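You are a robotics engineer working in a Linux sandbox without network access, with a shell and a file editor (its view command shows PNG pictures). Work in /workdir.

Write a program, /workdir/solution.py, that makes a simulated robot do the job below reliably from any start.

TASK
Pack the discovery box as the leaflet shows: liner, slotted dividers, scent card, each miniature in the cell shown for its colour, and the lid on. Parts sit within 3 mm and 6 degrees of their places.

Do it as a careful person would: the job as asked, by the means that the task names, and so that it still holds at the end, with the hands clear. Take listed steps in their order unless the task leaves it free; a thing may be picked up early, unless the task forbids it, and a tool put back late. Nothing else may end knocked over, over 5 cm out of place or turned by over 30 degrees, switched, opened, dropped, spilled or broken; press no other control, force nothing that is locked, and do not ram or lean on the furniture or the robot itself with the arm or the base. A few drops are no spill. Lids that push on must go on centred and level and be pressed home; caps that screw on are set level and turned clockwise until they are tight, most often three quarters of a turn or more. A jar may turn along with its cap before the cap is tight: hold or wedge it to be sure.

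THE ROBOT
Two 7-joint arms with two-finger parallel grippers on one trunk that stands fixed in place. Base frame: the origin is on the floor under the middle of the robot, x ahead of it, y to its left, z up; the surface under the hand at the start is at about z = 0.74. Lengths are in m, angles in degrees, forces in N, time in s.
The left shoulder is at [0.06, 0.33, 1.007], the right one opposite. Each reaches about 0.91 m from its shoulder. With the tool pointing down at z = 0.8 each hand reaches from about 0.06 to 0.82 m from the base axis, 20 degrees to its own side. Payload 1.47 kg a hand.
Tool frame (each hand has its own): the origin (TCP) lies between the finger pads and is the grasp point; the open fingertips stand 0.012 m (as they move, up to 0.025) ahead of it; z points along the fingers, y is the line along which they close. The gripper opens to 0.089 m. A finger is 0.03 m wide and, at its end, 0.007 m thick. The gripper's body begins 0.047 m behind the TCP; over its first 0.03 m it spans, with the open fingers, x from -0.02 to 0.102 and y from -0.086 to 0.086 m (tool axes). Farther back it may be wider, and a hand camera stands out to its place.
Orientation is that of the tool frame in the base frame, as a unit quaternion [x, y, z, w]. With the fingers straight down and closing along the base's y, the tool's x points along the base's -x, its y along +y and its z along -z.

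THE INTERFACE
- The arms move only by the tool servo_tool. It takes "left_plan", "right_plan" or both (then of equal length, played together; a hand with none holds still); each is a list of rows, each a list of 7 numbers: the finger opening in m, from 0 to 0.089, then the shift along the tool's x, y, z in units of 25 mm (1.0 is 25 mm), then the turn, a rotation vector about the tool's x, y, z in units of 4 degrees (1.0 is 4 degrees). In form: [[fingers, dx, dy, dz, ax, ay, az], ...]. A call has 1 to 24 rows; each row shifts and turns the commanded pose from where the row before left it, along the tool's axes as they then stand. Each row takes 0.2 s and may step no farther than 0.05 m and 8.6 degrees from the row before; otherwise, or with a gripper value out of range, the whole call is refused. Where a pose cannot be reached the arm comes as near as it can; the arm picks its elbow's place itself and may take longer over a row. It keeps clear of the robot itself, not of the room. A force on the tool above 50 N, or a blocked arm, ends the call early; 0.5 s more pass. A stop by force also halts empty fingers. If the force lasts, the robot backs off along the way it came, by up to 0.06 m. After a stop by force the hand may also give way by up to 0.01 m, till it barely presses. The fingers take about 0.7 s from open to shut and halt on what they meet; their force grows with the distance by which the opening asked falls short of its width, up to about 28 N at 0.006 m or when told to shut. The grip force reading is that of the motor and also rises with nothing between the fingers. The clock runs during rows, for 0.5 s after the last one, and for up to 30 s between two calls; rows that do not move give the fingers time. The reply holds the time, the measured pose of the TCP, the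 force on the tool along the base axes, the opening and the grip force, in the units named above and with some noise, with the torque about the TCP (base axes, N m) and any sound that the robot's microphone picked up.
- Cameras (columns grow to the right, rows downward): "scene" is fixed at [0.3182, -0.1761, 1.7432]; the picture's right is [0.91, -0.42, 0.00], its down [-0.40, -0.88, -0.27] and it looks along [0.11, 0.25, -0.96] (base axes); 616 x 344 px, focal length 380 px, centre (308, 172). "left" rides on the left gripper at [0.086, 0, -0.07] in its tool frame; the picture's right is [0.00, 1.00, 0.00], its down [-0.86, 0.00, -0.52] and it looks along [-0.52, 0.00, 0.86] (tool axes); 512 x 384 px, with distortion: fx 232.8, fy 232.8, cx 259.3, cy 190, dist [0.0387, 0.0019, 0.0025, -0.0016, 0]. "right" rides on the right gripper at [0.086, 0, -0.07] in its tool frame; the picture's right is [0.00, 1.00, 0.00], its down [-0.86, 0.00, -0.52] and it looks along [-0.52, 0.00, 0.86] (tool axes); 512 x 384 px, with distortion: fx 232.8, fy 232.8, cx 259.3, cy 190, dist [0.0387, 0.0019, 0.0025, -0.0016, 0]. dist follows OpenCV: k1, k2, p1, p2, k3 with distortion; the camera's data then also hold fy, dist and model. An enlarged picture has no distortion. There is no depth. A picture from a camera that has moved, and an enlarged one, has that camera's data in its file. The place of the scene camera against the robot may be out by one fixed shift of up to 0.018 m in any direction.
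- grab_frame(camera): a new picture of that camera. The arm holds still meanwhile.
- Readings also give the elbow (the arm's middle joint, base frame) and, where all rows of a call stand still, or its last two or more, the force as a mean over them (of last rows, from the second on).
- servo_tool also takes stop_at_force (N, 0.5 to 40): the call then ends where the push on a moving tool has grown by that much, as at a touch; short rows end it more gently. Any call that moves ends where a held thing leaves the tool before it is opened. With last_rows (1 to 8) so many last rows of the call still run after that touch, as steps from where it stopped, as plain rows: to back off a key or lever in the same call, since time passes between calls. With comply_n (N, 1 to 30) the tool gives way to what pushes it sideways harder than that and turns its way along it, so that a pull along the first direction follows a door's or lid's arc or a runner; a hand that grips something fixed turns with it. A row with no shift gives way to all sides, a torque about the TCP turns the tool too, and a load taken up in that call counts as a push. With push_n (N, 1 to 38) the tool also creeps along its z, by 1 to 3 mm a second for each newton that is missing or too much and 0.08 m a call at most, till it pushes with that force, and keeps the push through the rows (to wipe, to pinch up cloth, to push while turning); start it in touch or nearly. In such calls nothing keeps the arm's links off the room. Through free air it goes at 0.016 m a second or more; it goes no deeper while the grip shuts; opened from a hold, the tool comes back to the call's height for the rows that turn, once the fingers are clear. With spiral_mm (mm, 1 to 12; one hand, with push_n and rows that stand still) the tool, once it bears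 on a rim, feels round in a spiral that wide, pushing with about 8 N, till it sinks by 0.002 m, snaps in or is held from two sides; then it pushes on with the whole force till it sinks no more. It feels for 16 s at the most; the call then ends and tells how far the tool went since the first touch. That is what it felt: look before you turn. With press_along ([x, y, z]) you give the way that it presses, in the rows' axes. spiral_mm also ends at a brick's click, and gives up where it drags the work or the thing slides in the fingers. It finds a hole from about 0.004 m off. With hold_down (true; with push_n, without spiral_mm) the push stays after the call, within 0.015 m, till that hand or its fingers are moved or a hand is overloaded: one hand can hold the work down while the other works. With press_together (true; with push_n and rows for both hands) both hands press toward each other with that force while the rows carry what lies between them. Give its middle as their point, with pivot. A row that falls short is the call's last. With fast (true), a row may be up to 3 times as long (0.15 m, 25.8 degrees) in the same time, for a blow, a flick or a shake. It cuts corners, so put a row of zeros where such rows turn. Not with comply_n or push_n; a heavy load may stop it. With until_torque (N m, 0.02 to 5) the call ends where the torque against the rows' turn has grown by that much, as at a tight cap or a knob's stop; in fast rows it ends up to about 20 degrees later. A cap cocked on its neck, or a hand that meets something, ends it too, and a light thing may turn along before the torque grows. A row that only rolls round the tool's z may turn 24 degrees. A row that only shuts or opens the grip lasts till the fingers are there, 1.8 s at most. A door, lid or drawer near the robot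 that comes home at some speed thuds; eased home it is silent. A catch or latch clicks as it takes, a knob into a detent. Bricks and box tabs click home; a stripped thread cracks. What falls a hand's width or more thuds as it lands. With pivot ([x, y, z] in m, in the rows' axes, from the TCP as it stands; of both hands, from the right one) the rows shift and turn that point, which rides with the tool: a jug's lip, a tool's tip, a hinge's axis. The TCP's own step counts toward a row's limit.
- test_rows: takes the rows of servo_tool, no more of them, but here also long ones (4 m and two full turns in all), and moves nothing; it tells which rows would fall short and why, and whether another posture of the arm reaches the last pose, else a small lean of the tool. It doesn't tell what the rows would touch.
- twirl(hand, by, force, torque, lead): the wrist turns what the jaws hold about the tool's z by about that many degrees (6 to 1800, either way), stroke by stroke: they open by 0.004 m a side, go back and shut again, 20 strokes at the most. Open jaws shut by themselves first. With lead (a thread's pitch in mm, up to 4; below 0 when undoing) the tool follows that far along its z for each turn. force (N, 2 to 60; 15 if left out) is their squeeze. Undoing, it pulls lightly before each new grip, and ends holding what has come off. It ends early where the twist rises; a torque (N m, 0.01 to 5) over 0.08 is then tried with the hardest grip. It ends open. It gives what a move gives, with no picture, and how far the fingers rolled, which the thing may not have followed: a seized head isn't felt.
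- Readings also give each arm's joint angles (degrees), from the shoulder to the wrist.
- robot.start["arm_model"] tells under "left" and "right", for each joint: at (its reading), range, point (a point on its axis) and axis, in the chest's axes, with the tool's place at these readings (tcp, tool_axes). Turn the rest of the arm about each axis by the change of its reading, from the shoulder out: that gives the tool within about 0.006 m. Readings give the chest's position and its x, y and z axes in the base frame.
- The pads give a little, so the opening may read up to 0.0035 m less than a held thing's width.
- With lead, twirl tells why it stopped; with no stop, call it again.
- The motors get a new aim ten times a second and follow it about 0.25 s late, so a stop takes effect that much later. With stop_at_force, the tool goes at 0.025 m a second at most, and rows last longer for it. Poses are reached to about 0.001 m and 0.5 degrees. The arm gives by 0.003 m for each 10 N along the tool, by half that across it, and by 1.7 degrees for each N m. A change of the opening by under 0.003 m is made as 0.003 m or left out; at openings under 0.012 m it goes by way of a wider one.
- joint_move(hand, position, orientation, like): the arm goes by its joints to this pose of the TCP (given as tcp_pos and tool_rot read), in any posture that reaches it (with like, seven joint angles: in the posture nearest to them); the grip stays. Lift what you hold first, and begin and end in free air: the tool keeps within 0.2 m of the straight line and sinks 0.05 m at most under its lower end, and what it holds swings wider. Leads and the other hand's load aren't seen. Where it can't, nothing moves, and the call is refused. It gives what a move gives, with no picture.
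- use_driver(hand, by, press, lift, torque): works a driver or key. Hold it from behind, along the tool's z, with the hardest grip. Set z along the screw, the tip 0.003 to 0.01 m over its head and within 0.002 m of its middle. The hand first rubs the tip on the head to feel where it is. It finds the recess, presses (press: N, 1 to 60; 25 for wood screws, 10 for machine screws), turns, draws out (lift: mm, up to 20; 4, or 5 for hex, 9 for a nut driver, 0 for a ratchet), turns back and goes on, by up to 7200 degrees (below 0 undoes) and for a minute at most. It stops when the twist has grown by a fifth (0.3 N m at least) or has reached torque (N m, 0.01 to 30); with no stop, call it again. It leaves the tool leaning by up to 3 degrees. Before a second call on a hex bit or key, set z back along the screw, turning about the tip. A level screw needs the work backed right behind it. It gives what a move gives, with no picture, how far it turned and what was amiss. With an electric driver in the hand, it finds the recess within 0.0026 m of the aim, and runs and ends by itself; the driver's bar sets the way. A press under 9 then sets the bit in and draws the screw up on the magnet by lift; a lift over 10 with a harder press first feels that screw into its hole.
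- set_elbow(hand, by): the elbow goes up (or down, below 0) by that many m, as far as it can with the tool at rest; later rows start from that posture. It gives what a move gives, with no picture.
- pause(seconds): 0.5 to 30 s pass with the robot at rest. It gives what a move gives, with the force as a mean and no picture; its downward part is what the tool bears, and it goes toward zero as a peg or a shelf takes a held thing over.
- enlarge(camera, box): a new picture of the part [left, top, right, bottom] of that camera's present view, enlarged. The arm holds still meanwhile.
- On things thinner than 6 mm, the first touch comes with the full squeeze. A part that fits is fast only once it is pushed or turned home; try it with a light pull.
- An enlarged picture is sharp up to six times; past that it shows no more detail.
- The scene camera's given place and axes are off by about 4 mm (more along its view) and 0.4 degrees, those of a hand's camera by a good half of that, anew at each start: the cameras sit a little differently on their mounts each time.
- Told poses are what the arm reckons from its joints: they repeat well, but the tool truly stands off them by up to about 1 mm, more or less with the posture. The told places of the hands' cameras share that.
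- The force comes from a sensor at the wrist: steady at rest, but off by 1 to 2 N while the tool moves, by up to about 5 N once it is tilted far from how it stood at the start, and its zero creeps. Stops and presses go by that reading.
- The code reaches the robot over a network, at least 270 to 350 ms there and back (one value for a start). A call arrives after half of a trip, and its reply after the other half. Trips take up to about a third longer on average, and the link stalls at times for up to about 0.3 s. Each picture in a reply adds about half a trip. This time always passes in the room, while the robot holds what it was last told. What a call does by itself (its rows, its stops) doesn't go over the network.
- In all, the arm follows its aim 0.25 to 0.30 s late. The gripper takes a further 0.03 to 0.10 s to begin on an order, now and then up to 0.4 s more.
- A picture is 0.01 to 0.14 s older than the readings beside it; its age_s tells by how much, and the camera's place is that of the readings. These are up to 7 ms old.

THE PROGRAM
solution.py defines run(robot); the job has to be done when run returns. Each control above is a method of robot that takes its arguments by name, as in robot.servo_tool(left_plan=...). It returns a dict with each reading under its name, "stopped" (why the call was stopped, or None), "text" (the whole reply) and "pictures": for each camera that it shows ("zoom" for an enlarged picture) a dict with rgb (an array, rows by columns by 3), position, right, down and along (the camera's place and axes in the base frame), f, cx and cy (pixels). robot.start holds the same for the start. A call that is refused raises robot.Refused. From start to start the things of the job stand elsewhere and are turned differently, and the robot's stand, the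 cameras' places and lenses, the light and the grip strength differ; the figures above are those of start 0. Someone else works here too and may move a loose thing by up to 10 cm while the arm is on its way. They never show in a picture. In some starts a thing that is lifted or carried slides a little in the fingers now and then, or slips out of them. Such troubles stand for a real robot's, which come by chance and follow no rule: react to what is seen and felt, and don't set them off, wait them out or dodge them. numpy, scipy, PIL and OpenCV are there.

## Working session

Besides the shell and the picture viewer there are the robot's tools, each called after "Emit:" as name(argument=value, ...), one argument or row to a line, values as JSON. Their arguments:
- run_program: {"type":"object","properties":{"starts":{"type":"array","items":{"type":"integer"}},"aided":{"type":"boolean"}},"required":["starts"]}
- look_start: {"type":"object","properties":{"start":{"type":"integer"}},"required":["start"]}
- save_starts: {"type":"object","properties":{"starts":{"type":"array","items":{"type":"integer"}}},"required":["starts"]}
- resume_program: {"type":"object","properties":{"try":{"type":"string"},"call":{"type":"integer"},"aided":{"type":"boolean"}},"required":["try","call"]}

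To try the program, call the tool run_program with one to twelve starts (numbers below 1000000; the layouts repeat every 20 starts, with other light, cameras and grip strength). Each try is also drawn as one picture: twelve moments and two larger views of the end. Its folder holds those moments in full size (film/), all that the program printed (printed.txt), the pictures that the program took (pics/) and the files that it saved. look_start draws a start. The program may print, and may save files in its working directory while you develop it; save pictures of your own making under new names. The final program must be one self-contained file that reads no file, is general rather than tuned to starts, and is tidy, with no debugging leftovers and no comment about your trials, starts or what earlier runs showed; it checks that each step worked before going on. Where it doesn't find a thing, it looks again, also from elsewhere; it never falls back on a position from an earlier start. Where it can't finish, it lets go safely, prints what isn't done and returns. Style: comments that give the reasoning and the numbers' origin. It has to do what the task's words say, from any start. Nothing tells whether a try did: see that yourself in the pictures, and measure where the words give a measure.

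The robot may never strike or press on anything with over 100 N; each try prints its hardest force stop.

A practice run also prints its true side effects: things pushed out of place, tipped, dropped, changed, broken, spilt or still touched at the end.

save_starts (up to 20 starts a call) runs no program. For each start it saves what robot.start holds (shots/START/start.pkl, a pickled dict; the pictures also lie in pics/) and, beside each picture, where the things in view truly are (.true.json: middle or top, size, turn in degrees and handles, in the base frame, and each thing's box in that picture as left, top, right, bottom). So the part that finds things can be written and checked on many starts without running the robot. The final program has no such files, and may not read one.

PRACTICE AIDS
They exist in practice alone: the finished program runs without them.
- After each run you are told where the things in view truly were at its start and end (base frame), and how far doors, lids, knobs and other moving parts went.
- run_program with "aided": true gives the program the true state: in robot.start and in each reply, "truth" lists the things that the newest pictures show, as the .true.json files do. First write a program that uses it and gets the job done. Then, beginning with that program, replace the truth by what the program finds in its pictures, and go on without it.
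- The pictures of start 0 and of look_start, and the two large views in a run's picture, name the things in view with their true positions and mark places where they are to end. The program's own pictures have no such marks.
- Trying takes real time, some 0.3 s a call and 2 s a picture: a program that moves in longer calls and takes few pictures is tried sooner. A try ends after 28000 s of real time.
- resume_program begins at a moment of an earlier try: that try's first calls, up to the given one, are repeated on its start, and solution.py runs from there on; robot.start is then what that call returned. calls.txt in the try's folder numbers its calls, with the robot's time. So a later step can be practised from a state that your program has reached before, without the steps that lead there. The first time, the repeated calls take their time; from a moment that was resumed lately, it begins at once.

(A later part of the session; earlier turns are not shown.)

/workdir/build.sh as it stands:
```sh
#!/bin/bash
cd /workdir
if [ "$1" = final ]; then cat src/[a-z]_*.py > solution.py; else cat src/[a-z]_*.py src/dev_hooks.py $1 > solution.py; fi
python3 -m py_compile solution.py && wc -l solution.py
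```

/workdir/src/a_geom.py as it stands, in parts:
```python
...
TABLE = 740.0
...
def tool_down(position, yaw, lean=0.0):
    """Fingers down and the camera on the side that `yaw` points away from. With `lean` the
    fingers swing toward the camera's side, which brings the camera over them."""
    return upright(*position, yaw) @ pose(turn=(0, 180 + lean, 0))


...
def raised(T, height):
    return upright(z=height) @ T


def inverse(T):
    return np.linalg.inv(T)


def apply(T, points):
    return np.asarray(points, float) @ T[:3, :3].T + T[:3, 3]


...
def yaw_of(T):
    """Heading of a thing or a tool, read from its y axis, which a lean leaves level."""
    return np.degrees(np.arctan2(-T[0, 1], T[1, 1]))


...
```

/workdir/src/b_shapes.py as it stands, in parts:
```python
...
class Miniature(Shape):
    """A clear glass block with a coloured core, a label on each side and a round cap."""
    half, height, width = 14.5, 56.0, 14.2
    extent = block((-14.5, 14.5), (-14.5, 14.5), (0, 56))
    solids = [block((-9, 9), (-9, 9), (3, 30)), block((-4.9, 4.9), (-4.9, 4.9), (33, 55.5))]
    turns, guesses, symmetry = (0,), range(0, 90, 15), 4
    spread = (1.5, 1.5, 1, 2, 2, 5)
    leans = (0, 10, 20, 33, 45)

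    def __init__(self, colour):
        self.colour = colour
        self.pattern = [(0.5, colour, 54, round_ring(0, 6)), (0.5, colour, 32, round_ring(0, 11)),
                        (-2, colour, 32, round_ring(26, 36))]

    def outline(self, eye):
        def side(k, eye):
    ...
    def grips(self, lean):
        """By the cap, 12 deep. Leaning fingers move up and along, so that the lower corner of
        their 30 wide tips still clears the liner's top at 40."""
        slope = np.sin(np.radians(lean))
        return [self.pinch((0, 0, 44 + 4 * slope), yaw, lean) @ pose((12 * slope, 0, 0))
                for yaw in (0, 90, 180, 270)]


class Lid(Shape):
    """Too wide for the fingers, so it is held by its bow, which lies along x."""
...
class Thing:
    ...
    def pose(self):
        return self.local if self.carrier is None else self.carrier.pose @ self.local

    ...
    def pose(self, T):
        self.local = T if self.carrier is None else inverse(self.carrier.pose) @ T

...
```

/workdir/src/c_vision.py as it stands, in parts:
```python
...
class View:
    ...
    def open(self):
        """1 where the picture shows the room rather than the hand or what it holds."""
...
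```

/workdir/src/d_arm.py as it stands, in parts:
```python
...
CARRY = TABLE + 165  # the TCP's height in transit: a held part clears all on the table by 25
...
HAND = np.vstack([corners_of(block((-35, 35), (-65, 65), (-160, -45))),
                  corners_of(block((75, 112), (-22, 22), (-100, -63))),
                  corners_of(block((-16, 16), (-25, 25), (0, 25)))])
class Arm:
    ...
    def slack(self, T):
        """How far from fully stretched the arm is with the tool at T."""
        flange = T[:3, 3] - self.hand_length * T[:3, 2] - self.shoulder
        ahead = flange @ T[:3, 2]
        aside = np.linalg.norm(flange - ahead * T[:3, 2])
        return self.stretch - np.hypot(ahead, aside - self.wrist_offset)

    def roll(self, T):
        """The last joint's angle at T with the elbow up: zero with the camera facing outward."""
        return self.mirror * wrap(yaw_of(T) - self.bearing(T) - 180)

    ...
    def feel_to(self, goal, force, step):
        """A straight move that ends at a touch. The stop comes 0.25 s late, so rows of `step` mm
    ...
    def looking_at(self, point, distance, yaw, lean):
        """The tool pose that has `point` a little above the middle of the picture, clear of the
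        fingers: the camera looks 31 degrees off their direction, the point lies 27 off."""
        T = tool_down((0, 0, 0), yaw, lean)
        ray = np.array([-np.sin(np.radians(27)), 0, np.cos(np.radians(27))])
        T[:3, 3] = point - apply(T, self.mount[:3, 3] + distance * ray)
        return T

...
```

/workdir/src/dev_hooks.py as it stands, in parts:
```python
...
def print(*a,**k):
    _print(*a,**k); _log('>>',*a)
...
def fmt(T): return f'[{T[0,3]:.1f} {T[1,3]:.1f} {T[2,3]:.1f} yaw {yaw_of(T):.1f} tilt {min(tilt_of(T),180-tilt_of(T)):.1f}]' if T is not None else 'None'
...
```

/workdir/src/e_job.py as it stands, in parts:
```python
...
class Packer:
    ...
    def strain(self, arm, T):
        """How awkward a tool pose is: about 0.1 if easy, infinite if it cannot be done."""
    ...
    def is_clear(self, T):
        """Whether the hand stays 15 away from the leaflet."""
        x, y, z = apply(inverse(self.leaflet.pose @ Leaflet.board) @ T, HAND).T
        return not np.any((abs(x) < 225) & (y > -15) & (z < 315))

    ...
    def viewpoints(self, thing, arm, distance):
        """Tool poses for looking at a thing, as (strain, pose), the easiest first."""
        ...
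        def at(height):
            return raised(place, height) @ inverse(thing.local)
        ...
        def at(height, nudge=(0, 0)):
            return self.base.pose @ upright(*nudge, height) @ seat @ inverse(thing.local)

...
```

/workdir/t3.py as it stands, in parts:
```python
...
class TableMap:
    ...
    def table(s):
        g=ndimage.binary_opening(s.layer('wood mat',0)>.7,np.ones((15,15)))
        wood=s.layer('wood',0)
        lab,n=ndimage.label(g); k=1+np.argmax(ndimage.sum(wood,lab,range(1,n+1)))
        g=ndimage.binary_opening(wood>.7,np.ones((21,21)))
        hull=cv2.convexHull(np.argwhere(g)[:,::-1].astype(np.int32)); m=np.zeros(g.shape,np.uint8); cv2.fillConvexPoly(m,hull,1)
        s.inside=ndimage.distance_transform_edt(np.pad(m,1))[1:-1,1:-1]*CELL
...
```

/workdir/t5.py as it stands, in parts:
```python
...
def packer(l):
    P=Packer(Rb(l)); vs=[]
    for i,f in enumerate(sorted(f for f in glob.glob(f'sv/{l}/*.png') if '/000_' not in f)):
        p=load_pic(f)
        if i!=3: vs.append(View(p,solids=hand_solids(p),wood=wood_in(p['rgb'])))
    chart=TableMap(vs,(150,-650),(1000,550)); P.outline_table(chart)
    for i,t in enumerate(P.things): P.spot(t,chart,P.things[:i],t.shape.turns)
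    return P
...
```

```bash
cd /workdir && cat src/e_job.py
```

```text
# ---------------------------------------------------------------- the job

class Packer:
    def __init__(self, robot):
        self.arms = self.left, self.right = Arm(robot, "left"), Arm(robot, "right")
        self.leaflet, self.lid = Thing("leaflet", Leaflet()), Thing("lid", Lid())
        self.box, self.rack = Thing("box", Box()), Thing("rack", Rack())
        self.liner = Thing("liner", Liner())
        self.miniatures = {c: Thing(c + " miniature", Miniature(c)) for c in SCENTS}
        # In this order they are spotted: what is found first rules out its place for the rest.
        self.things = [self.leaflet, self.lid, self.box, self.rack, self.liner,
                       *self.miniatures.values()]
        self.table = self.bare = None

    # --- keeping clear

    def strain(self, arm, T):
        """How awkward a tool pose is: about 0.1 if easy, infinite if it cannot be done."""
        slack = min(arm.slack(T), arm.slack(raised(T, max(CARRY - T[2, 3], 0))))
        if slack < 6 or abs(arm.roll(T)) > 150 or not self.is_clear(T):
            return np.inf
        # What stands beyond our table is unknown, so a low hand should not hang over its edge.
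        hand = apply(T, HAND)
        overhang = -self.table.inset(hand[hand[:, 2] < TABLE + 140]).min(initial=0)
        across = max(-arm.mirror * T[1, 3], 0)
        return (arm.roll(T) / 130) ** 4 + 8 / slack + overhang / 30 + across / 300

    def is_clear(self, T):
        """Whether the hand stays 15 away from the leaflet."""
        x, y, z = apply(inverse(self.leaflet.pose @ Leaflet.board) @ T, HAND).T
        return not np.any((abs(x) < 225) & (y > -15) & (z < 315))

    def go(self, arm, goal, opening=None):
        """Take an arm somewhere over the table, with the other one out of its way."""
        for other in self.arms:
            if other is not arm:
                self.park(other)
        self.travel(arm, goal, opening)

    def travel(self, arm, goal, opening=None):
        """Rise to carrying height, cross over and come down; if the leaflet is in the way, cross
        by way of a point nearer to the robot."""
        up, over = (raised(T, max(CARRY - T[2, 3], 0)) for T in (arm.aim, goal))
        route = [up, over, goal]
        if self.table and not all(map(self.is_clear, arm.path(up, over, arm.joints[6], 30)[0])):
            nearer = up.copy()
            nearer[:3, 3] = (self.leaflet.pose[0, 3] - 200, (up[1, 3] + over[1, 3]) / 2, CARRY + 40)
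            route.insert(1, nearer)
        arm.move(*route, opening=opening)

    def park(self, arm):
        if difference(arm.aim, arm.rest)[0] > 10:
            self.travel(arm, arm.rest)

    def held_by(self, arm):
        return next((thing for thing in self.things if thing.carrier is arm), None)

    # --- finding things

    def picture(self, arm, points=None):
        view, held = arm.picture(points), self.held_by(arm)
        view.solids += held.solids() if held else []
        return view

    def survey(self, shift=0.0):
        """Look over the whole table with the free hands and spot all that stands loose on it."""
        views = []
        for arm in self.arms:
            if not self.held_by(arm):
                m = arm.mirror
                for x, y, lean in ((380, 270, 20), (630, 250, 30), (460 + 40 * m, 0, 30 + 5 * m)):
                    self.go(arm, tool_down((x - shift, y * m, TABLE + 330), 180, lean), OPEN)
                    views.append(arm.picture())
        chart = TableMap(views, (150, -650), (1000, 550))
        if self.table is None:
            self.outline_table(chart)
        loose = [thing for thing in self.things if thing.carrier is None]
        for i, thing in enumerate(loose):
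            if thing.local is None or thing is not self.leaflet:
                self.spot(thing, chart, loose[:i], thing.shape.turns)

    def outline_table(self, chart):
        """The table is the rectangle round all wide stretches of wood."""
        wood = chart.layer("wood", 0) > 0.7
        wide = ndimage.binary_opening(wood, np.ones((21, 21)))
        middle, size, yaw = cv2.minAreaRect(chart.points[wide][:, :2].astype(np.float32))
        self.table = Thing("table", Shape(), upright(*middle, TABLE, yaw))
        self.table.shape.extent = block(*(np.array([-0.5, 0.5]) * s for s in (*size, 0)))
        self.bare = chart.points[ndimage.distance_transform_edt(wood) * chart.cell > 40][::23]

    def spot(self, thing, chart, others, turns):
        """Update a thing's pose from its colour pattern, away from the others' places."""
        allowed = self.table.inset(chart.points) > (60 if thing is self.leaflet else 5)
        for other in others:
            if other is not thing and other.local is not None:
                allowed &= other.inset(chart.points) < -8
        T, score = chart.spot(thing.shape, allowed, turns)
        if score < 0.3:
            return False
        thing.pose = raised(T, 0.7 if thing.carrier is None else 4)
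        return True

    def spot_near(self, thing, view, radius, turns):
        middle, reach = thing.pose[:2, 3], radius + np.abs(thing.shape.extent[:, 0]).max() + 40
        chart = TableMap([view], middle - reach, middle + reach)
        others = [t for t in self.things[:5] if t.carrier is None and t is not thing.carrier]
        before = thing.pose
        if self.spot(thing, chart, others, turns) \
                and np.linalg.norm(thing.pose[:2, 3] - middle) < radius:
            return True
        thing.pose = before
        return False

    def viewpoints(self, thing, arm, distance):
        """Tool poses for looking at a thing, as (strain, pose), the easiest first."""
        middle = apply(thing.pose, thing.shape.extent.mean(0))
        found = []
        for yaw, lean in itertools.product(range(0, 360, 30), (0, 54)):
            T = arm.looking_at(middle, distance, yaw, lean)
            cost = self.strain(arm, T) + lean / 100
            if cost < np.inf and apply(T, HAND)[:, 2].min() > TABLE + 80:
                found.append((cost, T))
        return sorted(found, key=lambda option: option[0])

    def measure(self, thing, arm):
        """Fit a thing from where the hand is. Returns the view, or None if it isn't there."""
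        shape, before = thing.shape, thing.pose
        view = self.picture(arm, thing.corners(25))
        turns = shape.turns if shape.symmetry == 4 else yaw_of(before) + np.arange(-8, 9, 2)
        if self.spot_near(thing, view, 25, turns):
            best = max((fit([view], shape, thing.pose @ upright(yaw=turn), shape.spread)
                        for turn in shape.guesses), key=lambda f: f.matched)
            best = fit([view], shape, best.pose, shape.spread)
            if best.matched > 0.62:
                thing.pose = best.pose
                return view
        thing.pose = before
        return None

    def locate(self, thing, arms):
        """Measure a thing from close by. If it is not where it was, look round there from higher
        up, and then over the whole table. Returns the close view."""
        distance = 200 if isinstance(thing.shape, Miniature) else 250
        tried = []
        for attempt in range(5):
            options = [(cost + rank + sum(difference(T, old)[1] < 45 for old in tried), arm, T)
                       for rank, arm in enumerate(arms) if not self.held_by(arm)
                       for cost, T in self.viewpoints(thing, arm, distance)]
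            if options:
                _, arm, T = min(options, key=lambda option: option[0])
                tried.append(T)
                self.go(arm, T)
                view = self.measure(thing, arm)
                if view:
                    return view
                print(f"The {thing.name} is not where it was; looking for it.")
                self.go(arm, (self.viewpoints(thing, arm, 380) or [(0, T)])[0][1])
                if attempt != 2 and self.spot_near(thing, self.picture(arm), 150, thing.shape.turns):
                    continue
            self.survey(20 * attempt)
        raise Trouble(f"the {thing.name} was not found")

    def calibrate(self, arm):
        """A hand's camera sits up to 3 mm off its told place. Views of one thing from several
        sides only agree once that is allowed for."""
        kinds = [thing for thing in (self.liner, self.lid, self.box)]
        for thing in sorted(kinds, key=lambda t: -sum(c < 1 for c, _ in self.viewpoints(t, arm, 250))):
            views, used = [self.locate(thing, [arm])], [arm.aim]
            for _ in range(3):
                _, T = max(self.viewpoints(thing, arm, 250), key=lambda option: min(
                    difference(option[1], old)[1] for old in used) - 30 * option[0])
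                self.go(arm, T)
                used.append(T)
                views.append(self.picture(arm, thing.corners(10)))
            result = fit(views, thing.shape, thing.pose, (3, 3, 1, 1, 1, 2),
                         mount_spread=(2.5, 2.5, 2.5, 0.25, 0.25, 0.25))
            if result.matched > 0.75:
                thing.pose, arm.mount_error = result.pose, inverse(views[0].told) @ views[0].pose
                return
        raise Trouble(f"the {arm.side} camera could not be calibrated")

    def read_leaflet(self):
        """The colours of the nine cells, row by row from the card, out of the drawing "from above"."""
        shape = self.leaflet.shape
        for yaw, lean in ((0, 75), (15, 68), (-15, 68), (0, 55)):
            middle = apply(self.leaflet.pose, shape.drawn(0, 0))
            heading = yaw_of(self.leaflet.pose) - 90 + yaw
            arm = min(self.arms, key=lambda a: self.strain(a, a.looking_at(middle, 300, heading, lean)))
            self.go(arm, arm.looking_at(middle, 300, heading, lean))
            view = arm.picture(middle + corners_of(np.zeros((2, 3)), 45))
            frame = fit([view], shape, self.leaflet.pose, (4, 4, 1, 0.3, 0.3, 1),
                        upright(*middle, yaw_of(self.leaflet.pose)))
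            # Each dot is a cap 14 wide; the paper beside the drawing is the reference for white.
            spots = [[shape.drawn(x + dx, y - Liner.offset + dy) for dx in (-2, 2) for dy in (-2, 2)]
                     for y in (33, 0, -33) for x in (-33, 0, 33)]
            paper = [[shape.drawn(x, y) for x in (-75, 75) for y in (-30, 30)]]
            rgb = np.median(view.sample(view.smooth, apply(frame.pose, spots + paper)), 1)
            hsv = cv2.cvtColor((1.2 * rgb[None, :9] / rgb[9]).astype(np.float32), cv2.COLOR_RGB2HSV)
            match = np.array([likeness(hsv[0], colour) for colour in SCENTS]).T
            cells, colours = optimize.linear_sum_assignment(-match)
            if frame.matched > 0.7 and np.sort(match[cells, colours])[1] > 0.5:
                return [SCENTS[k] for k in colours]
        raise Trouble("the leaflet could not be read")

    # --- planning

    def best_grip(self, arm, shape, T, lean):
        """The easiest way to hold a shape at T, as (strain, grip)."""
        return min(((self.strain(arm, T @ grip), grip) for grip in shape.grips(lean)),
                   key=lambda option: option[0])

    def best_seat(self, arm, shape, grip, seats):
        """The easiest of the seats, and of their equal turns, for a grip, as (strain, seat)."""
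        turned = [seat @ upright(yaw=360 * k / shape.symmetry) for seat in seats
                  for k in range(shape.symmetry)]
        options = []
        for seat in turned:
            T = self.base.pose @ seat @ grip
            # Next to the card there is room only for fingers that close along it.
            beside_card = shape.symmetry == 4 and seat[1, 3] > 30 and abs((seat @ grip)[1, 1]) > 0.5
            options.append((np.inf if beside_card else self.strain(arm, T), seat))
        return min(options, key=lambda option: option[0])

    def direct_plans(self, shape, T, seats):
        """All ways to take a shape from T to a seat in one go, as (cost, arm, grip). A lean adds
        reach, but beyond 20 degrees the fingers would not clear the cells."""
        plans = []
        for arm, lean in itertools.product(self.arms, shape.leans[:3]):
            for grip in shape.grips(lean):
                cost = self.strain(arm, T @ grip) + self.best_seat(arm, shape, grip, seats)[0]
                plans.append((cost + (lean / 10) ** 2, arm, grip))
        return plans

    def free_spots(self, thing):
        """Places of bare wood with room for a thing, and for the fingers round it."""
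        room = np.abs(thing.shape.extent[:, 0]).max() * 1.4 + 25
        spots = self.bare[self.table.inset(self.bare) > room]
        for other in self.things:
            if other is not thing and other.carrier is None:
                spots = spots[other.inset(spots) < -room]
        return spots

    def plan(self, thing, seats):
        """Which arm takes a thing by which grip, and the spot on the table where it has to be
        set down for a new grip (None if it can go straight to its seat)."""
        shape, T = thing.shape, thing.pose
        cost, arm, grip = min(self.direct_plans(shape, T, seats), key=lambda plan: plan[0])
        plans = [(cost, arm, grip, None)]
        if cost > 2.5 and not isinstance(shape, Plate):
            spots = self.free_spots(thing)
            spots = spots[np.argsort(np.linalg.norm(spots - (450, 0, TABLE), axis=1))[:120:6]]
            onward = [min(plan[0] for plan in self.direct_plans(shape, upright(*spot), seats))
                      for spot in spots]
            for arm, lean in itertools.product(self.arms, shape.leans):
                cost, grip = self.best_grip(arm, shape, T, lean)
                for spot, rest in zip(spots, onward):
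                    place = upright(*spot, 0) @ upright(yaw=arm.bearing(upright(*spot)) + 180 - yaw_of(grip))
                    plans.append((2 + cost + lean / 50 + self.strain(arm, place @ grip) + rest,
                                  arm, grip, place))
        cost, *plan = min(plans, key=lambda plan: plan[0])
        if cost == np.inf:
            raise Trouble(f"the {thing.name} is out of reach")
        return plan

    # --- handling

    def pick(self, arm, thing, grip):
        """Come straight down with the fingers 5 clear on each side, shut them and lift."""
        shape, T = thing.shape, thing.pose @ grip
        clearance = TABLE + 70 - apply(T, HAND)[:, 2].min()  # nothing on the table is over 62 high
        self.go(arm, raised(T, max(clearance, 20)), opening=shape.width + 10)
        if arm.feel_to(T, 4, 2.5) > 2:
            arm.move(raised(arm.aim, 40))
            raise Trouble(f"the fingers met something above the {thing.name}")
        arm.grip(0)
        if not -3.5 < arm.gap - shape.width < 1.5 or arm.gap < 0.5:
            arm.grip(max(arm.gap, shape.width) + 8)
            arm.move(raised(arm.aim, 50))
            raise Trouble(f"the fingers missed the {thing.name}")
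        thing.carrier, thing.local = arm, inverse(grip)
        if arm.feel_to(raised(arm.aim, 20), 10, 4):
            raise Trouble(f"the {thing.name} did not come free")

    def release(self, arm, thing, carrier):
        thing.ride_on(carrier)
        arm.grip(thing.shape.width + 6.5)
        arm.move(raised(arm.aim, 30))

    def set_down(self, arm, thing, place):
        def at(height):
            return raised(place, height) @ inverse(thing.local)
        self.go(arm, at(68))
        if arm.feel_to(at(6), 4, 4):
            raise Trouble(f"the spot for the {thing.name} is not free")
        arm.feel_to(at(-3), 3, 0.8)
        self.release(arm, thing, None)

    def measure_held(self, arm, thing, view):
        """Fit the thing in the fingers, which may have slid or turned between their pads."""
        pads = arm.pose @ pose((0, 0, finger_tip(arm.gap) - 6))
        view.solids = arm.solids()
        spread = np.array([1.2, 0.4, 1, 0.5, 1.5, 1.5 if thing.shape.symmetry == 4 else 0.6])
        best = fit([view], thing.shape, thing.pose, spread, pads)
        if best.matched < 0.8:
            wider = fit([view], thing.shape, thing.pose, spread * (3, 1, 3, 1, 3, 2), pads)
            best = wider if wider.matched > best.matched + 0.05 else best
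        if best.matched < 0.5:
            raise Trouble(f"the {thing.name} does not sit in the fingers as it should")
        thing.pose = best.pose

    def measure_base(self, arm):
        view = self.picture(arm, self.base.corners(6))
        view.solids += [solid for thing in self.things if thing.carrier is self.base
                        for solid in thing.solids()]
        result = fit([view], self.base.shape, self.base.pose, (1.5, 1.5, 0.7, 0.5, 0.5, 0.8))
        if result.matched > 0.6:
            self.base.pose = result.pose
            return view
        return None

    def insert(self, arm, thing, seats, mouth, peek=0.0, stop_short=0.0):
        """Bring the held thing into its seat. Its foot meets the seat's mouth `mouth` above home.
        A wide thing hides the seat from the camera, so it first hovers `peek` short of it."""
        def at(height, nudge=(0, 0)):
            return self.base.pose @ upright(*nudge, height) @ seat @ inverse(thing.local)

        for attempt in range(3):
            cost, seat = self.best_seat(arm, thing.shape, inverse(thing.local), seats)
            if cost == np.inf:
                raise Trouble(f"the seat of the {thing.name} is out of this hand's reach")
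            hover = 67 - seat[2, 3]  # the card is 58 high
            self.go(arm, at(hover) @ pose((-peek, 0, 0)))
            view = self.measure_base(arm)
            if view:
                break
            self.locate(self.base, self.arms)
        else:
            raise Trouble(f"the {self.base.name} does not show under the {thing.name}")
        if not peek:
            view = arm.picture(np.array([c for c in thing.corners(6) if apply(inverse(arm.pose), c)[0] > -30]
                                        + [apply(arm.pose, (0, 0, 10))]))
        self.measure_held(arm, thing, view)
        arm.move(at(hover))
        # The clearance is 0.5 to 1, about what the arm errs by: where it is blocked, try beside.
        for nudge in ((0, 0), (0.8, 0), (-0.8, 0), (0, 0.8), (0, -0.8), (1.4, 1.4), (-1.4, -1.4),
                      (1.4, -1.4), (-1.4, 1.4)):
            arm.move(at(mouth + 4, nudge))
            if not (arm.feel_to(at(mouth - 6, nudge), 4, 0.8)
                    or arm.feel_to(at(stop_short + 3, nudge), 5, 2) > 1):
                break
            arm.feel_to(raised(arm.aim, mouth + 5 - (inverse(at(0)) @ arm.aim)[2, 3] * -1), 10, 4)
        else:
            arm.move(at(hover))
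            raise Trouble(f"the {thing.name} does not go in")
        if not stop_short:
            arm.feel_to(at(-2.5, nudge), 8 if thing is self.lid else 3, 0.7)
        self.release(arm, thing, self.base)
        thing.local = seat

    def pack(self, thing, seats, mouth, **how):
        for attempt in range(6):
            try:
                arm = thing.carrier
                if arm not in self.arms:
                    arms = sorted(self.arms, key=lambda a: min(
                        [p[0] for p in self.direct_plans(thing.shape, thing.pose, seats) if p[1] is a]
                        + [9 + np.linalg.norm(thing.pose[:3, 3] - a.shoulder)]))
                    if isinstance(thing.shape, Plate):
                        view = self.locate(self.rack, arms)
                        self.rack.shape.plates, rest = [], self.rack.shape.plates
                        view.solids += self.rack.solids()
                        self.rack.shape.plates = rest
                        thing.pose = fit([view], thing.shape, thing.pose, (1.5, 0.5, 0.2, 1.5, 0.2, 0.7),
                                         thing.pose @ upright(z=12)).pose
                    else:
                        self.locate(thing, arms)
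                    arm, grip, place = self.plan(thing, seats)
                    self.pick(arm, thing, grip)
                    if isinstance(thing.shape, Plate):
                        self.rack.shape.plates.pop(0)
                    if place is not None:
                        self.set_down(arm, thing, place)
                        continue
                self.insert(arm, thing, seats, mouth, **how)
                return arm
            except Trouble as trouble:
                print(f"Trouble: {trouble}.")
                for arm in self.arms:
                    if self.held_by(arm) and arm.gap < 0.4:
                        raise
        raise Trouble(f"the {thing.name} could not be packed")

    def work(self):
        for arm in self.arms[::-1]:
            self.park(arm)
        self.survey()
        colours = self.read_leaflet()
        print(colours)
        for arm in self.arms[::-1]:
            self.calibrate(arm)
        self.base = self.box
        self.locate(self.box, self.arms)
        seats = [upright(yaw=yaw) @ upright(0, -Liner.offset, Box.floor + 0.7) for yaw in (0, 180)]
        seats.sort(key=lambda seat: self.best_grip(self.left, CARD, self.box.pose @ seat @ upright(0, 56), 0)[0])
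        self.pack(self.liner, seats[:1], Box.height - Box.floor, peek=40)
        self.liner.ride_on(None)
        self.box.ride_on(self.liner)
        self.base = self.liner
        half = Liner.pitch / 2
        for (shape, slot), name, seat in zip(list(self.rack.shape.plates),
                ("first black divider", "second black divider", "first yellow divider", "second yellow divider", "scent card"),
                (upright(0, half), upright(0, -half), upright(half, 0, 0, 90), upright(-half, 0, 0, 90), upright(0, np.mean(Liner.pocket)))):
            plate = Thing(name, shape, slot)
            plate.carrier = self.rack
            self.things.append(plate)
            arm = self.pack(plate, [seat], Liner.height, stop_short=9 if shape is YELLOW_DIVIDER else 0)
            if shape is YELLOW_DIVIDER:
                T = plate.pose @ shape.pinch((0, 0, shape.height), 0)
                T = min((T, T @ upright(yaw=180)), key=lambda t: difference(t, arm.aim)[1])
                arm.move(raised(T, 16), opening=0)
                arm.feel_to(raised(T, -3), 5, 1)
                arm.move(raised(T, 30))
        for colour, (y, x) in zip(colours, itertools.product((33, 0, -33), (-33, 0, 33))):
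            self.pack(self.miniatures[colour], [upright(x, y)], Liner.height)
        self.pack(self.lid, [upright(0, Liner.offset, Box.height - Box.floor - 0.7)], 13.7, peek=50)
        for arm in self.arms:
            self.park(arm)


def run(robot):
    try:
        Packer(robot).work()
    except Trouble as trouble:
        print("Not done:", trouble)
```

```bash
cd /workdir && cat src/dev_hooks.py dev.py t5.py mt.py; ls; ls runs
```

```text
# ======================= development hooks (not part of the final program)
import pickle, os, time as _time
_N=[0]; _LOG=[]
def _log(*a):
    with open('log.txt','a') as f: print(*a,file=f)
_print=print
def print(*a,**k):
    _print(*a,**k); _log('>>',*a)
def overlay(view,shape,T,im=None):
    if im is None: im=view.rgb[:,:,::-1].copy()
    e=Edges(view,shape,T,1.5)
    if e.count:
        sc=max(0.5,2*e.pixel)
        off,found=e.nearest(sc)
        for u,o,f in zip(view.project(e.points),off,found):
            cv2.circle(im,tuple((u*16).astype(int).tolist()),12,(0,255,0) if f and abs(o)<0.6*sc else (255,0,255),-1,cv2.LINE_AA,4)
    return im
def fmt(T): return f'[{T[0,3]:.1f} {T[1,3]:.1f} {T[2,3]:.1f} yaw {yaw_of(T):.1f} tilt {min(tilt_of(T),180-tilt_of(T)):.1f}]' if T is not None else 'None'
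def fmt6(D): return np.round(np.r_[D[:3,3],turn_of(D)],2).tolist()
_fit=fit; _PEND=[]; _CALL=[0]
def _flush():
    if not _PEND: return
    r,views,shape,guess,spread,pivot,ms,before,solids,attrs=max(_PEND[::-1],key=lambda p:p[0].matched) if len(_PEND)==2 else _PEND[-1]
    others=' '.join(f'{p[0].matched:.2f}' for p in _PEND) if len(_PEND)>1 else ''
    _PEND.clear()
    _N[0]+=1; nm=type(shape).__name__; pv=guess if pivot is None else pivot
    _log(f'   fit{_N[0]:03d} {nm} m={r.matched:.2f} n={r.count} {fmt(r.pose)} d={fmt6(inverse(pv)@r.pose@inverse(guess)@pv)} {others}')
    os.makedirs('fits',exist_ok=True)
    keep=views[-1].solids; views[-1].solids=solids[-1]
    cv2.imwrite(f'fits/{_N[0]:03d}_{nm}.jpg',overlay(views[-1],shape,r.pose),[1,88]); views[-1].solids=keep
    pickle.dump(dict(views=[dict(rgb=cv2.imencode('.jpg',v.rgb,[1,97,cv2.IMWRITE_JPEG_SAMPLING_FACTOR,cv2.IMWRITE_JPEG_SAMPLING_FACTOR_444])[1],focal=v.focal,centre=v.centre,told=v.told,pose=p,solids=s,wood=v.wood) for v,p,s in zip(views,before,solids)],shape=nm,attrs=attrs,guess=guess,spread=spread,pivot=pivot,mount_spread=ms,result=r.pose,matched=r.matched),open(f'fits/{_N[0]:03d}_{nm}.pkl','wb'))
def fit(views,shape,guess,spread,pivot=None,mount_spread=None):
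    if _PEND and (_PEND[-1][1][-1] is not views[-1] or _PEND[-1][2] is not shape): _flush()
    before=[v.pose.copy() for v in views]
    r=_fit(views,shape,guess,spread,pivot,mount_spread)
    attrs={k:v for k,v in vars(shape).items() if k in('length','sign','colour')}; attrs['n']=len(getattr(shape,'plates',[]))
    _PEND.append((r,views,shape,guess,spread,pivot,mount_spread,before,[list(v.solids) for v in views],attrs))
    if mount_spread is not None: _flush(); _log('   mount',fmt6(inverse(views[0].told)@views[0].pose))
    return r
_feel=Arm.feel_to
def feel_to(self,goal,force,step):
    f0=self.force; z0=self.aim[2,3]; r=_feel(self,goal,force,step)
    _log(f'   feel {self.side[0]} {z0:.0f}>{goal[2,3]:.0f} short={r:.1f} err={np.round(self.pose[:3,3]-goal[:3,3],1).tolist()} dF={np.round(self.force-f0,1).tolist()} gap={self.gap:.1f} c{_CALL[0]}')
    return r
Arm.feel_to=feel_to
_spot=TableMap.spot
def spot(self,shape,allowed,turns):
    _flush(); T,s=_spot(self,shape,allowed,turns); _log(f'   spot {type(shape).__name__} {getattr(shape,"colour","")} {s:.2f} {fmt(T)}'); return T,s
TableMap.spot=spot
def _trace(name):
    f=getattr(Packer,name)
    def g(self,*a,**k):
        _flush()
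        _log(name,*[x.name if isinstance(x,Thing) else x.side if isinstance(x,Arm) else '' for x in a],f'c{_CALL[0]}',*[f'j={[round(j) for j in x.joints]} {fmt(x.pose)}' for x in a if isinstance(x,Arm)])
        try: return f(self,*a,**k)
        finally: _flush()
    setattr(Packer,name,g)
for _n in _TRACE if '_TRACE' in globals() else ('survey','locate','calibrate','read_leaflet','pick','set_down','insert','pack','release'):
    if hasattr(Packer,_n): _trace(_n)
class _Spy:
    def __init__(s,r): s._r=r; s.start=r.start; s.Refused=r.Refused
    def __getattr__(s,n):
        f=getattr(s._r,n)
        def g(**k):
            _flush(); r=f(**k); _CALL[0]+=1
            if r.get('stopped') and 'as much as was asked' not in r['stopped']: _log(f'   STOP c{_CALL[0]}',r['stopped'][:200])
            for l in r.get('text','').split('\n'):
                if 'sound' in l or 'heard' in l or 'microphone' in l: _log(f'   SOUND c{_CALL[0]}',l[:120])
            return r
        return g
_run=run
def run(robot):
    t0=_time.time()
    try: _run(_Spy(robot))
    finally: _flush(); _log(f'real {_time.time()-t0:.0f}s cpu {_time.process_time():.0f}s')
import json,glob,sys,os,pickle,time
_src=''.join(open(f).read() for f in sorted(glob.glob('src/[a-z]_*.py')))
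exec(compile(_src,'solution','exec'))
def load_pic(png):
    d=json.load(open(png[:-4]+'.json')); d['rgb']=cv2.imread(png)[:,:,::-1].copy(); return d
def truth_of(layout):
    return json.load(open(f'shots/{layout}/pics/000_scene.true.json'))['things']
def hand_solids(pic,gap=88.8):
    # tool pose from the told camera pose
    axes=np.column_stack([pic[k] for k in ('right','down','along')]); C=np.eye(4); C[:3,:3]=axes; C[:3,3]=1000*np.array(pic['position'])
    M=np.eye(4); M[:3,:3]=Rotation.from_matrix(np.array([[0,1,0],[-.857,0,-.515],[-.515,0,.857]]).T).as_matrix(); M[:3,3]=(86,0,-70)
    class A: pass
    a=A(); a.gap=gap; a.pose=C@inverse(M); return Arm.solids(a)
def survey_views(layout):
    fs=sorted(f for f in glob.glob(f'sv/{layout}/*.png') if '/000_' not in f)
    return [View(p,solids=hand_solids(p)) for p in map(load_pic,fs)]
def overlay(view,shape,T,im=None):
    if im is None: im=view.rgb[:,:,::-1].copy()
    e=Edges(view,shape,T,1.5)
    if e.count:
        sc=max(0.5,2*e.pixel)
        off,found=e.nearest(sc)
        for u,o,f in zip(view.project(e.points),off,found):
            cv2.circle(im,tuple((u*16).astype(int).tolist()),12,(0,255,0) if f and abs(o)<0.6*sc else (255,0,255),-1,cv2.LINE_AA,4)
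    return im
def fmt(T): return f'[{T[0,3]:.1f} {T[1,3]:.1f} {T[2,3]:.1f} yaw {yaw_of(T):.1f} tilt {min(tilt_of(T),180-tilt_of(T)):.1f}]'
def fmt6(D): return np.round(np.r_[D[:3,3],turn_of(D)],2).tolist()
def grid(ims,n,out='v/a.png',scale=1):
    h=max(i.shape[0] for i in ims); w=max(i.shape[1] for i in ims)
    ims=[cv2.copyMakeBorder(i,0,h-i.shape[0],0,w-i.shape[1],0) for i in ims]
    while len(ims)%n: ims.append(np.zeros_like(ims[0]))
    im=np.vstack([np.hstack(ims[i:i+n]) for i in range(0,len(ims),n)])
    cv2.imwrite(out,im if scale==1 else cv2.resize(im,None,fx=scale,fy=scale,interpolation=cv2.INTER_AREA))
def load_fit(path):
    d=pickle.load(open(path,'rb')); vs=[]
    for w in d['views']:
        T=w['told']; pic=dict(rgb=cv2.imdecode(w['rgb'],1),f=w['focal'][0],fy=w['focal'][1],cx=w['centre'][0],cy=w['centre'][1],position=T[:3,3]/1000,right=T[:3,0],down=T[:3,1],along=T[:3,2])
        v=View(pic,solids=w['solids'],wood=w.get('wood',180*WOOD)); v.pose=w['pose'].copy(); vs.append(v)
    a=d['attrs']; nm=d['shape']
    if nm=='Plate': sh=CARD if a['length']==85 else BLACK_DIVIDER if a['sign']<0 else YELLOW_DIVIDER
    elif nm=='Miniature': sh=Miniature(a['colour'])
    elif nm=='Rack': sh=Rack(); sh.plates=sh.plates[5-a['n']:]
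    else: sh=globals()[nm]()
    d['views']=vs; d['shape']=sh
    return d
from dev import *
class Rb:
    def __init__(s,l): s.start=pickle.load(open(f'shots/{l}/start.pkl','rb'))
def packer(l):
    P=Packer(Rb(l)); vs=[]
    for i,f in enumerate(sorted(f for f in glob.glob(f'sv/{l}/*.png') if '/000_' not in f)):
        p=load_pic(f)
        if i!=3: vs.append(View(p,solids=hand_solids(p),wood=wood_in(p['rgb'])))
    chart=TableMap(vs,(150,-650),(1000,550)); P.outline_table(chart)
    for i,t in enumerate(P.things): P.spot(t,chart,P.things[:i],t.shape.turns)
    return P
if __name__=='__main__':
  for l in range(20):
    t0=time.time(); P=packer(l); t1=time.time(); tr={t['name']:t for t in truth_of(l)[::-1]}; bad=[]
    for t,n in [(P.box,'discovery box'),(P.liner,'grooved liner'),(P.rack,'yellow divider')]+[(m,m.name) for m in P.miniatures.values()]:
        c=1000*np.array(tr[n]['centre'])
        if t.local is None or np.linalg.norm(t.pose[:2,3]-c[:2])>9: bad.append(t.name)
        t.pose=upright(c[0],c[1],740,tr[n]['yaw'])
    P.base=P.box
    seats = [upright(yaw=yaw) @ upright(0, -Liner.offset, Box.floor + 0.7) for yaw in (0, 180)]
    seats.sort(key=lambda seat: P.best_grip(P.left, CARD, P.box.pose @ seat @ upright(0, 56), 0)[0])
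    def pl(t,s):
        try:
            a,g,p=P.plan(t,s); return f'{a.side[0]}{180-tilt_of(g):.0f}'+('' if p is None else f'>({p[0,3]:.0f},{p[1,3]:.0f})')
        except Trouble: return 'XX'
    out=[pl(P.liner,seats[:1])]; P.liner.pose=P.box.pose@seats[0]; P.base=P.liner; h=16.5
    for (sh,slot),seat in zip(P.rack.shape.plates,(upright(0,h),upright(0,-h),upright(h,0,0,90),upright(-h,0,0,90),upright(0,55.85))): out.append(pl(Thing('p',sh,P.rack.pose@slot),[seat]))
    out.append('|')
    for c,(y,x) in zip(SCENTS,itertools.product((33,0,-33),(-33,0,33))): out.append(pl(P.miniatures[c],[upright(x,y)]))
    out+=['|',pl(P.lid,[upright(0,2.9,26.3)])]
    print(l,bad,' '.join(out),'vp',min(len(P.viewpoints(m,P.left,200))+len(P.viewpoints(m,P.right,200)) for m in P.miniatures.values()),f'{t1-t0:.0f}s {time.time()-t1:.0f}s')
import sys,cv2,numpy as np
# mt.py out ncols [rot] files...
out=sys.argv[1]; n=int(sys.argv[2]); fs=sys.argv[3:]; rot=False; sc=1
if fs[0]=='rot': rot=True; fs=fs[1:]
if fs[0].startswith('x'): sc=float(fs[0][1:]); fs=fs[1:]
ims=[cv2.imread(f) for f in fs]
if rot: ims=[i[::-1,::-1].copy() for i in ims]
if sc!=1: ims=[cv2.resize(i,None,fx=sc,fy=sc,interpolation=cv2.INTER_AREA if sc<1 else cv2.INTER_CUBIC) for i in ims]
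for i,f in zip(ims,fs): cv2.putText(i,f.split('/')[-1][:-4],(3,12),0,0.45,(0,255,255),1)
h=max(i.shape[0] for i in ims); w=max(i.shape[1] for i in ims)
ims=[cv2.copyMakeBorder(i,0,h-i.shape[0],0,w-i.shape[1],0) for i in ims]
while len(ims)%n: ims.append(np.zeros_like(ims[0]))
cv2.imwrite(out,np.vstack([np.hstack(ims[i:i+n]) for i in range(0,len(ims),n)]))
__pycache__
build.sh
dev.py
e_left.npy
e_right.npy
exp1.py
exp2.py
lib0.py
m1.py
m2.py
m3.py
meas.py
mont.py
mt.py
old
pics
runs
shots
solution.py
src
start0
sv
t1.py
t2.py
t3.py
t4.py
t5.py
tools.py
v
002_start1
003_start6
004_start6
005_start6
006_start6
007_start6
008_start20
008_start21
009_start42
009_start43
009_start44
009_start45
009_start46
009_start47
009_start48
009_start49
009_start50
010_start51
010_start52
010_start53
010_start54
010_start55
010_start56
010_start57
010_start58
010_start59
```

```bash
cd /workdir && cat > t6.py <<'EOF'
from t5 import *
for l in (2,3,4,6,10,12):
    P=packer(l)
    print(l,'leaflet',fmt(P.leaflet.pose),'table',fmt(P.table.pose),P.table.shape.extent[1].round())
    for m in P.miniatures.values():
        n=len(P.viewpoints(m,P.left,200))+len(P.viewpoints(m,P.right,200))
        if n<3:
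            print('  ',m.name,fmt(m.pose),n,'leaflet-local',apply(inverse(P.leaflet.pose),m.pose[:3,3]).round())
            for arm in P.arms:
              for lean in (0,20,33,45,60):
                T=min((tool_down(m.pose[:3,3]+(0,0,60),y,lean) for y in range(0,360,10)),key=lambda T:-arm.slack(T))
                print('      ',arm.side,lean,round(yaw_of(T)),'slack',round(arm.slack(T)),round(arm.slack(raised(T,CARRY-T[2,3]))),'clear',P.is_clear(T),'roll',round(arm.roll(T)))
EOF
python3 t6.py
```

```text
2 leaflet [816.0 100.0 740.7 yaw -88.0 tilt 0.0] table [674.0 -115.0 740.0 yaw -0.0 tilt 0.0] [324. 535.   0.]
   red miniature [882.0 -166.0 740.7 yaw -0.0 tilt 0.0] 0 leaflet-local [268.  57.   0.]
       left 0 0 slack -236 -247 clear False roll -149
       left 20 150 slack -155 -162 clear False roll 1
       left 33 150 slack -114 -116 clear False roll 1
       left 45 150 slack -88 -83 clear False roll 1
       left 60 150 slack -75 -61 clear False roll 1
       right 0 0 slack -114 -127 clear False roll -169
       right 20 -170 slack -34 -41 clear False roll 1
       right 33 -170 slack 7 6 clear False roll 1
       right 45 -170 slack 33 39 clear True roll 1
       right 60 -170 slack 44 61 clear True roll 1
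3 leaflet [786.0 -14.0 740.7 yaw -94.0 tilt 0.0] table [675.0 -169.0 740.0 yaw 90.0 tilt 0.0] [481. 323.   0.]
   blue miniature [716.0 -44.0 740.7 yaw -0.0 tilt 0.0] 0 leaflet-local [ 35. -68.   0.]
       left 0 0 slack -31 -46 clear True roll -150
       left 20 150 slack 50 41 clear True roll 0
       left 33 150 slack 90 88 clear True roll 0
       left 45 150 slack 115 122 clear True roll 0
       left 60 160 slack 124 142 clear True roll 10
       right 0 0 slack 8 -7 clear True roll -156
       right 20 -160 slack 89 79 clear True roll 4
       right 33 -160 slack 130 127 clear True roll 4
       right 45 -160 slack 154 161 clear True roll 4
       right 60 -170 slack 162 180 clear True roll 14
4 leaflet [758.0 -28.0 740.7 yaw -86.0 tilt 0.0] table [651.1 -143.5 740.0 yaw 0.1 tilt 0.0] [346. 507.   0.]
   blue miniature [828.0 -316.0 740.7 yaw -0.0 tilt 0.0] 0 leaflet-local [292.  50.   0.]
       left 0 -100 slack -280 -290 clear False roll 120
       left 20 140 slack -199 -205 clear False roll 0
       left 33 140 slack -158 -159 clear False roll 0
       left 45 140 slack -131 -127 clear False roll 0
       left 60 140 slack -118 -104 clear False roll 0
       right 0 0 slack -44 -58 clear True roll -179
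       right 20 180 slack 37 28 clear True roll 1
       right 33 180 slack 77 75 clear True roll 1
       right 45 180 slack 102 109 clear True roll 1
       right 60 -170 slack 112 129 clear True roll -9
6 leaflet [800.0 152.0 740.7 yaw -86.0 tilt 0.0] table [676.0 -90.0 740.0 yaw 90.0 tilt 0.0] [560. 322.   0.]
   orange miniature [772.0 -262.0 740.7 yaw -0.0 tilt 0.0] 0 leaflet-local [411. -57.   0.]
       left 0 0 slack -202 -213 clear True roll -140
       left 20 140 slack -121 -128 clear True roll 0
       left 33 140 slack -80 -82 clear True roll 0
       left 45 140 slack -54 -49 clear True roll 0
       left 60 140 slack -42 -27 clear True roll 0
       right 0 0 slack 8 -7 clear True roll -175
       right 20 -170 slack 89 79 clear True roll -5
       right 33 -170 slack 130 127 clear True roll -5
       right 45 -170 slack 154 161 clear True roll -5
       right 60 -160 slack 162 180 clear True roll -15
   teal miniature [888.0 -140.0 740.7 yaw -0.0 tilt 0.0] 0 leaflet-local [297.  67.   0.]
       left 0 0 slack -228 -239 clear True roll -150
       left 20 150 slack -148 -154 clear False roll 0
       left 33 150 slack -106 -108 clear False roll 0
       left 45 150 slack -80 -75 clear False roll 0
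       left 60 150 slack -67 -53 clear False roll 0
       right 0 0 slack -126 -138 clear True roll -167
       right 20 -170 slack -45 -53 clear True roll 3
       right 33 -170 slack -4 -6 clear True roll 3
       right 45 -170 slack 21 27 clear True roll 3
       right 60 -160 slack 33 49 clear True roll -7
10 leaflet [816.0 -70.0 740.7 yaw -88.0 tilt 0.0] table [674.0 -193.0 740.0 yaw -0.0 tilt 0.0] [324. 457.   0.]
   orange miniature [826.0 -416.0 740.7 yaw -0.0 tilt 0.0] 0 leaflet-local [346.  -2.   0.]
       left 0 0 slack -345 -355 clear True roll -136
       left 20 140 slack -265 -271 clear True roll 4
       left 33 140 slack -224 -225 clear True roll 4
       left 45 140 slack -197 -193 clear True roll 4
       left 60 140 slack -182 -170 clear True roll 4
       right 0 0 slack -47 -61 clear True roll 174
       right 20 170 slack 34 25 clear True roll 4
       right 33 170 slack 74 72 clear True roll 4
       right 45 170 slack 99 106 clear True roll 4
       right 60 180 slack 109 127 clear True roll -6
   blue miniature [768.0 -140.0 740.7 yaw -0.0 tilt 0.0] 0 leaflet-local [ 68. -50.   0.]
       left 0 0 slack -126 -138 clear True roll -146
       left 20 150 slack -45 -53 clear True roll 4
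       left 33 150 slack -4 -6 clear True roll 4
       left 45 150 slack 21 27 clear True roll 4
       left 60 140 slack 33 49 clear True roll -6
       right 0 0 slack -9 -24 clear True roll -165
       right 20 -160 slack 71 62 clear True roll -5
       right 33 -160 slack 112 110 clear True roll -5
       right 45 -160 slack 136 143 clear True roll -5
       right 60 -170 slack 145 165 clear True roll 5
   white miniature [772.0 -332.0 740.7 yaw -0.0 tilt 0.0] 0 leaflet-local [260. -53.   0.]
       left 0 0 slack -248 -259 clear True roll -137
       left 20 140 slack -168 -174 clear True roll 3
       left 33 140 slack -126 -128 clear True roll 3
       left 45 140 slack -100 -96 clear True roll 3
       left 60 140 slack -87 -73 clear True roll 3
       right 0 0 slack 12 -3 clear True roll 180
       right 20 180 slack 93 83 clear True roll 0
       right 33 180 slack 133 131 clear True roll 0
       right 45 180 slack 158 165 clear True roll 0
       right 60 -170 slack 166 185 clear True roll -10
12 leaflet [762.0 108.0 740.7 yaw -88.0 tilt 0.0] table [645.0 -118.0 740.0 yaw 90.0 tilt 0.0] [532. 345.   0.]
   green miniature [774.0 -186.0 740.7 yaw -0.0 tilt 0.0] 0 leaflet-local [294.   2.   0.]
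       left 0 0 slack -157 -169 clear True roll -144
       left 20 140 slack -76 -84 clear True roll -4
       left 33 140 slack -35 -37 clear True roll -4
       left 45 140 slack -10 -4 clear True roll -4
       left 60 140 slack 2 18 clear True roll -4
       right 0 0 slack -5 -19 clear True roll -169
       right 20 -170 slack 76 67 clear True roll 1
       right 33 -170 slack 117 115 clear True roll 1
       right 45 -170 slack 141 148 clear True roll 1
       right 60 180 slack 150 168 clear True roll 11
```

View /workdir/shots/6/pics/000_scene.png

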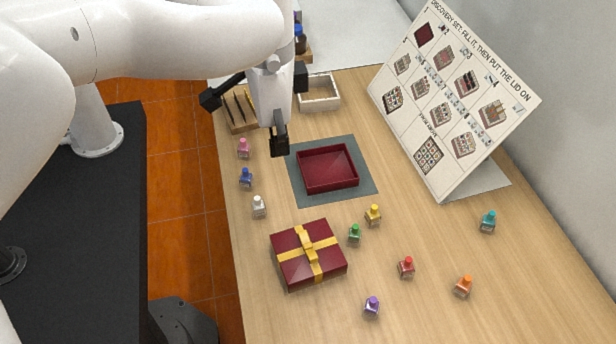

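```bash
cd /workdir && python3 - <<'EOF'
import re
p='src/e_job.py'; s=open(p).read()
s=s.replace("""        self.table = self.bare = None
""","""        self.base = self.box  # what the next part is set into or onto
        self.table = self.bare = None
""")
s=s.replace("""        for yaw, lean in itertools.product(range(0, 360, 30), (0, 54)):
            T = arm.looking_at(middle, distance, yaw, lean)
            cost = self.strain(arm, T) + lean / 100
            if cost < np.inf and apply(T, HAND)[:, 2].min() > TABLE + 80:
                found.append((cost, T))
""","""        for yaw, lean in itertools.product(range(0, 360, 30), (0, 50)):
            T = arm.looking_at(middle, distance + 0.8 * lean, yaw, lean)
            cost = self.strain(arm, T) + lean / 100
            if cost < np.inf:
                found.append((cost, T))
""")
s=s.replace("""            # Next to the card there is room only for fingers that close along it.
            beside_card = shape.symmetry == 4 and seat[1, 3] > 30 and abs((seat @ grip)[1, 1]) > 0.5
            options.append((np.inf if beside_card else self.strain(arm, T), seat))
""","""            cost = self.strain(arm, T)
            if isinstance(shape, Miniature):
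                # Next to the card there is room only for fingers that close along it.
                across = abs((seat @ grip)[1, 1])
                cost += np.inf if seat[1, 3] > 30 and across > 0.3 else across * (1 - across) * 4
            options.append((cost, seat))
""")
s=s.replace("""            arm.feel_to(raised(arm.aim, mouth + 5 - (inverse(at(0)) @ arm.aim)[2, 3] * -1), 10, 4)
""","""            arm.feel_to(raised(arm.aim, at(mouth + 4)[2, 3] - arm.aim[2, 3]), 10, 4)
""")
open(p,'w').write(s)
p='src/b_shapes.py'; s=open(p).read()
s=s.replace("for yaw in (0, 90, 180, 270)]\n\n\nclass Lid","for yaw in range(0, 360, 15)]\n\n\nclass Lid")
s=s.replace("leans = (0, 10, 20, 33, 45)","leans = (0, 10, 20, 33, 48)")
open(p,'w').write(s)
EOF
time python3 t5.py
```

```text
0 [] l0 l0 l0 l0 l0 l0 | l0 l0 l0 r0 r10 l0 r0 l0 l0 | l0 vp 20 14s 1s
1 [] l0 l0 l0 l0 l0 l0 | r0 r0 l0 r0 l0 r0 l0 r0 r0 | r0 vp 17 14s 1s
2 [] l0 l0 l0 l0 l0 l0 | r48>(540,-94) l0 l0 r10 l0 r10 r0>(540,-94) l0 r0>(540,-94) | l0 vp 5 13s 3s
3 [] l0 l0 l0 l0 l0 l0 | r0 r0 r0 r0 r0 r10 r0 r0 r0 | r0 vp 10 13s 1s
4 [] l0 l0 l0 l0 l0 l0 | r0 r0 r0 r0 r0 r20>(408,-4) l0 r0 r0 | r0 vp 5 14s 2s
5 [] l0 l0 l0 l0 l0 l0 | r0 r0 l0 l0 r0 r0 l0 r0 r0 | r0 vp 21 13s 1s
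6 [] l0 l0 l0 l0 l0 l0 | r0 r10 r0 r0 r48>(464,142) l0 r0 l0 l0 | r0 vp 5 13s 2s
7 [] l0 l0 l0 l0 l0 l0 | l0 l0 l0 r0 r0 r0 l0 l0 l0 | r0 vp 15 13s 1s
8 [] l0 l0 l0 l0 l0 l0 | r0 r0 l0 l0 r0 r0 l0 r0 r0 | r0 vp 21 13s 1s
9 [] l0 l0 l0 l0 l0 l0 | l0 r10 r10 l0 r0 r10 l0 r0 r0 | r0 vp 19 13s 0s
10 [] l0 l0 l0 l0 l0 l0 | r0 r20>(576,-264) r0 r0 r0 r10 r0 r0 r10 | r0 vp 5 13s 2s
11 [] l0 l0 l0 l0 l0 l0 | r0 r0 r0 r0 r0 r0 r0 r0 r0 | r0 vp 20 13s 1s
12 [] l0 l0 l0 l0 l0 l0 | r0>(500,-96) r0>(500,-96) r0>(500,-96) r10>(500,-96) l10 l10 l10 r0>(500,-96) r0>(500,-96) | l0 vp 8 13s 6s
13 [] l0 l0 l0 l0 l0 l0 | r0 r0 r0 l0 r0 r0 l0 r0 r0 | r0 vp 21 13s 1s
14 [] l0 l0 l0 l0 l0 l0 | r0 r0 l0 r0 r0 r0 l0 r0 r0 | r0 vp 19 13s 1s
15 [] l0 l0 l0 l0 l0 l0 | r0 r0 r0 r0 r0 r0 r0 r0 r0 | r0 vp 11 13s 1s
16 [] l0 l0 l0 l0 l0 l0 | r0 r0 l0 r0 r0 r0 r0 r10 r0 | r0 vp 9 13s 1s
17 [] l0 l0 l0 l0 l0 l0 | r0 l0 l0 l0 r0 r0 r0 r0 r0 | r0 vp 20 12s 1s
18 [] l0 l0 l0 l0 l0 l0 | r0 r0 r0 r0 r0 r0 r0 r0 r0 | r0 vp 20 13s 1s
19 [] l0 l0 l0 l0 l0 l0 | r0 r0 r0 r0 r0 r0 l0 r0 l0 | r0 vp 19 13s 1s
real	4m47.307s
user	4m26.490s
sys	0m20.884s
```

```bash
cd /workdir && ./build.sh
```

```text
1389 solution.py
```

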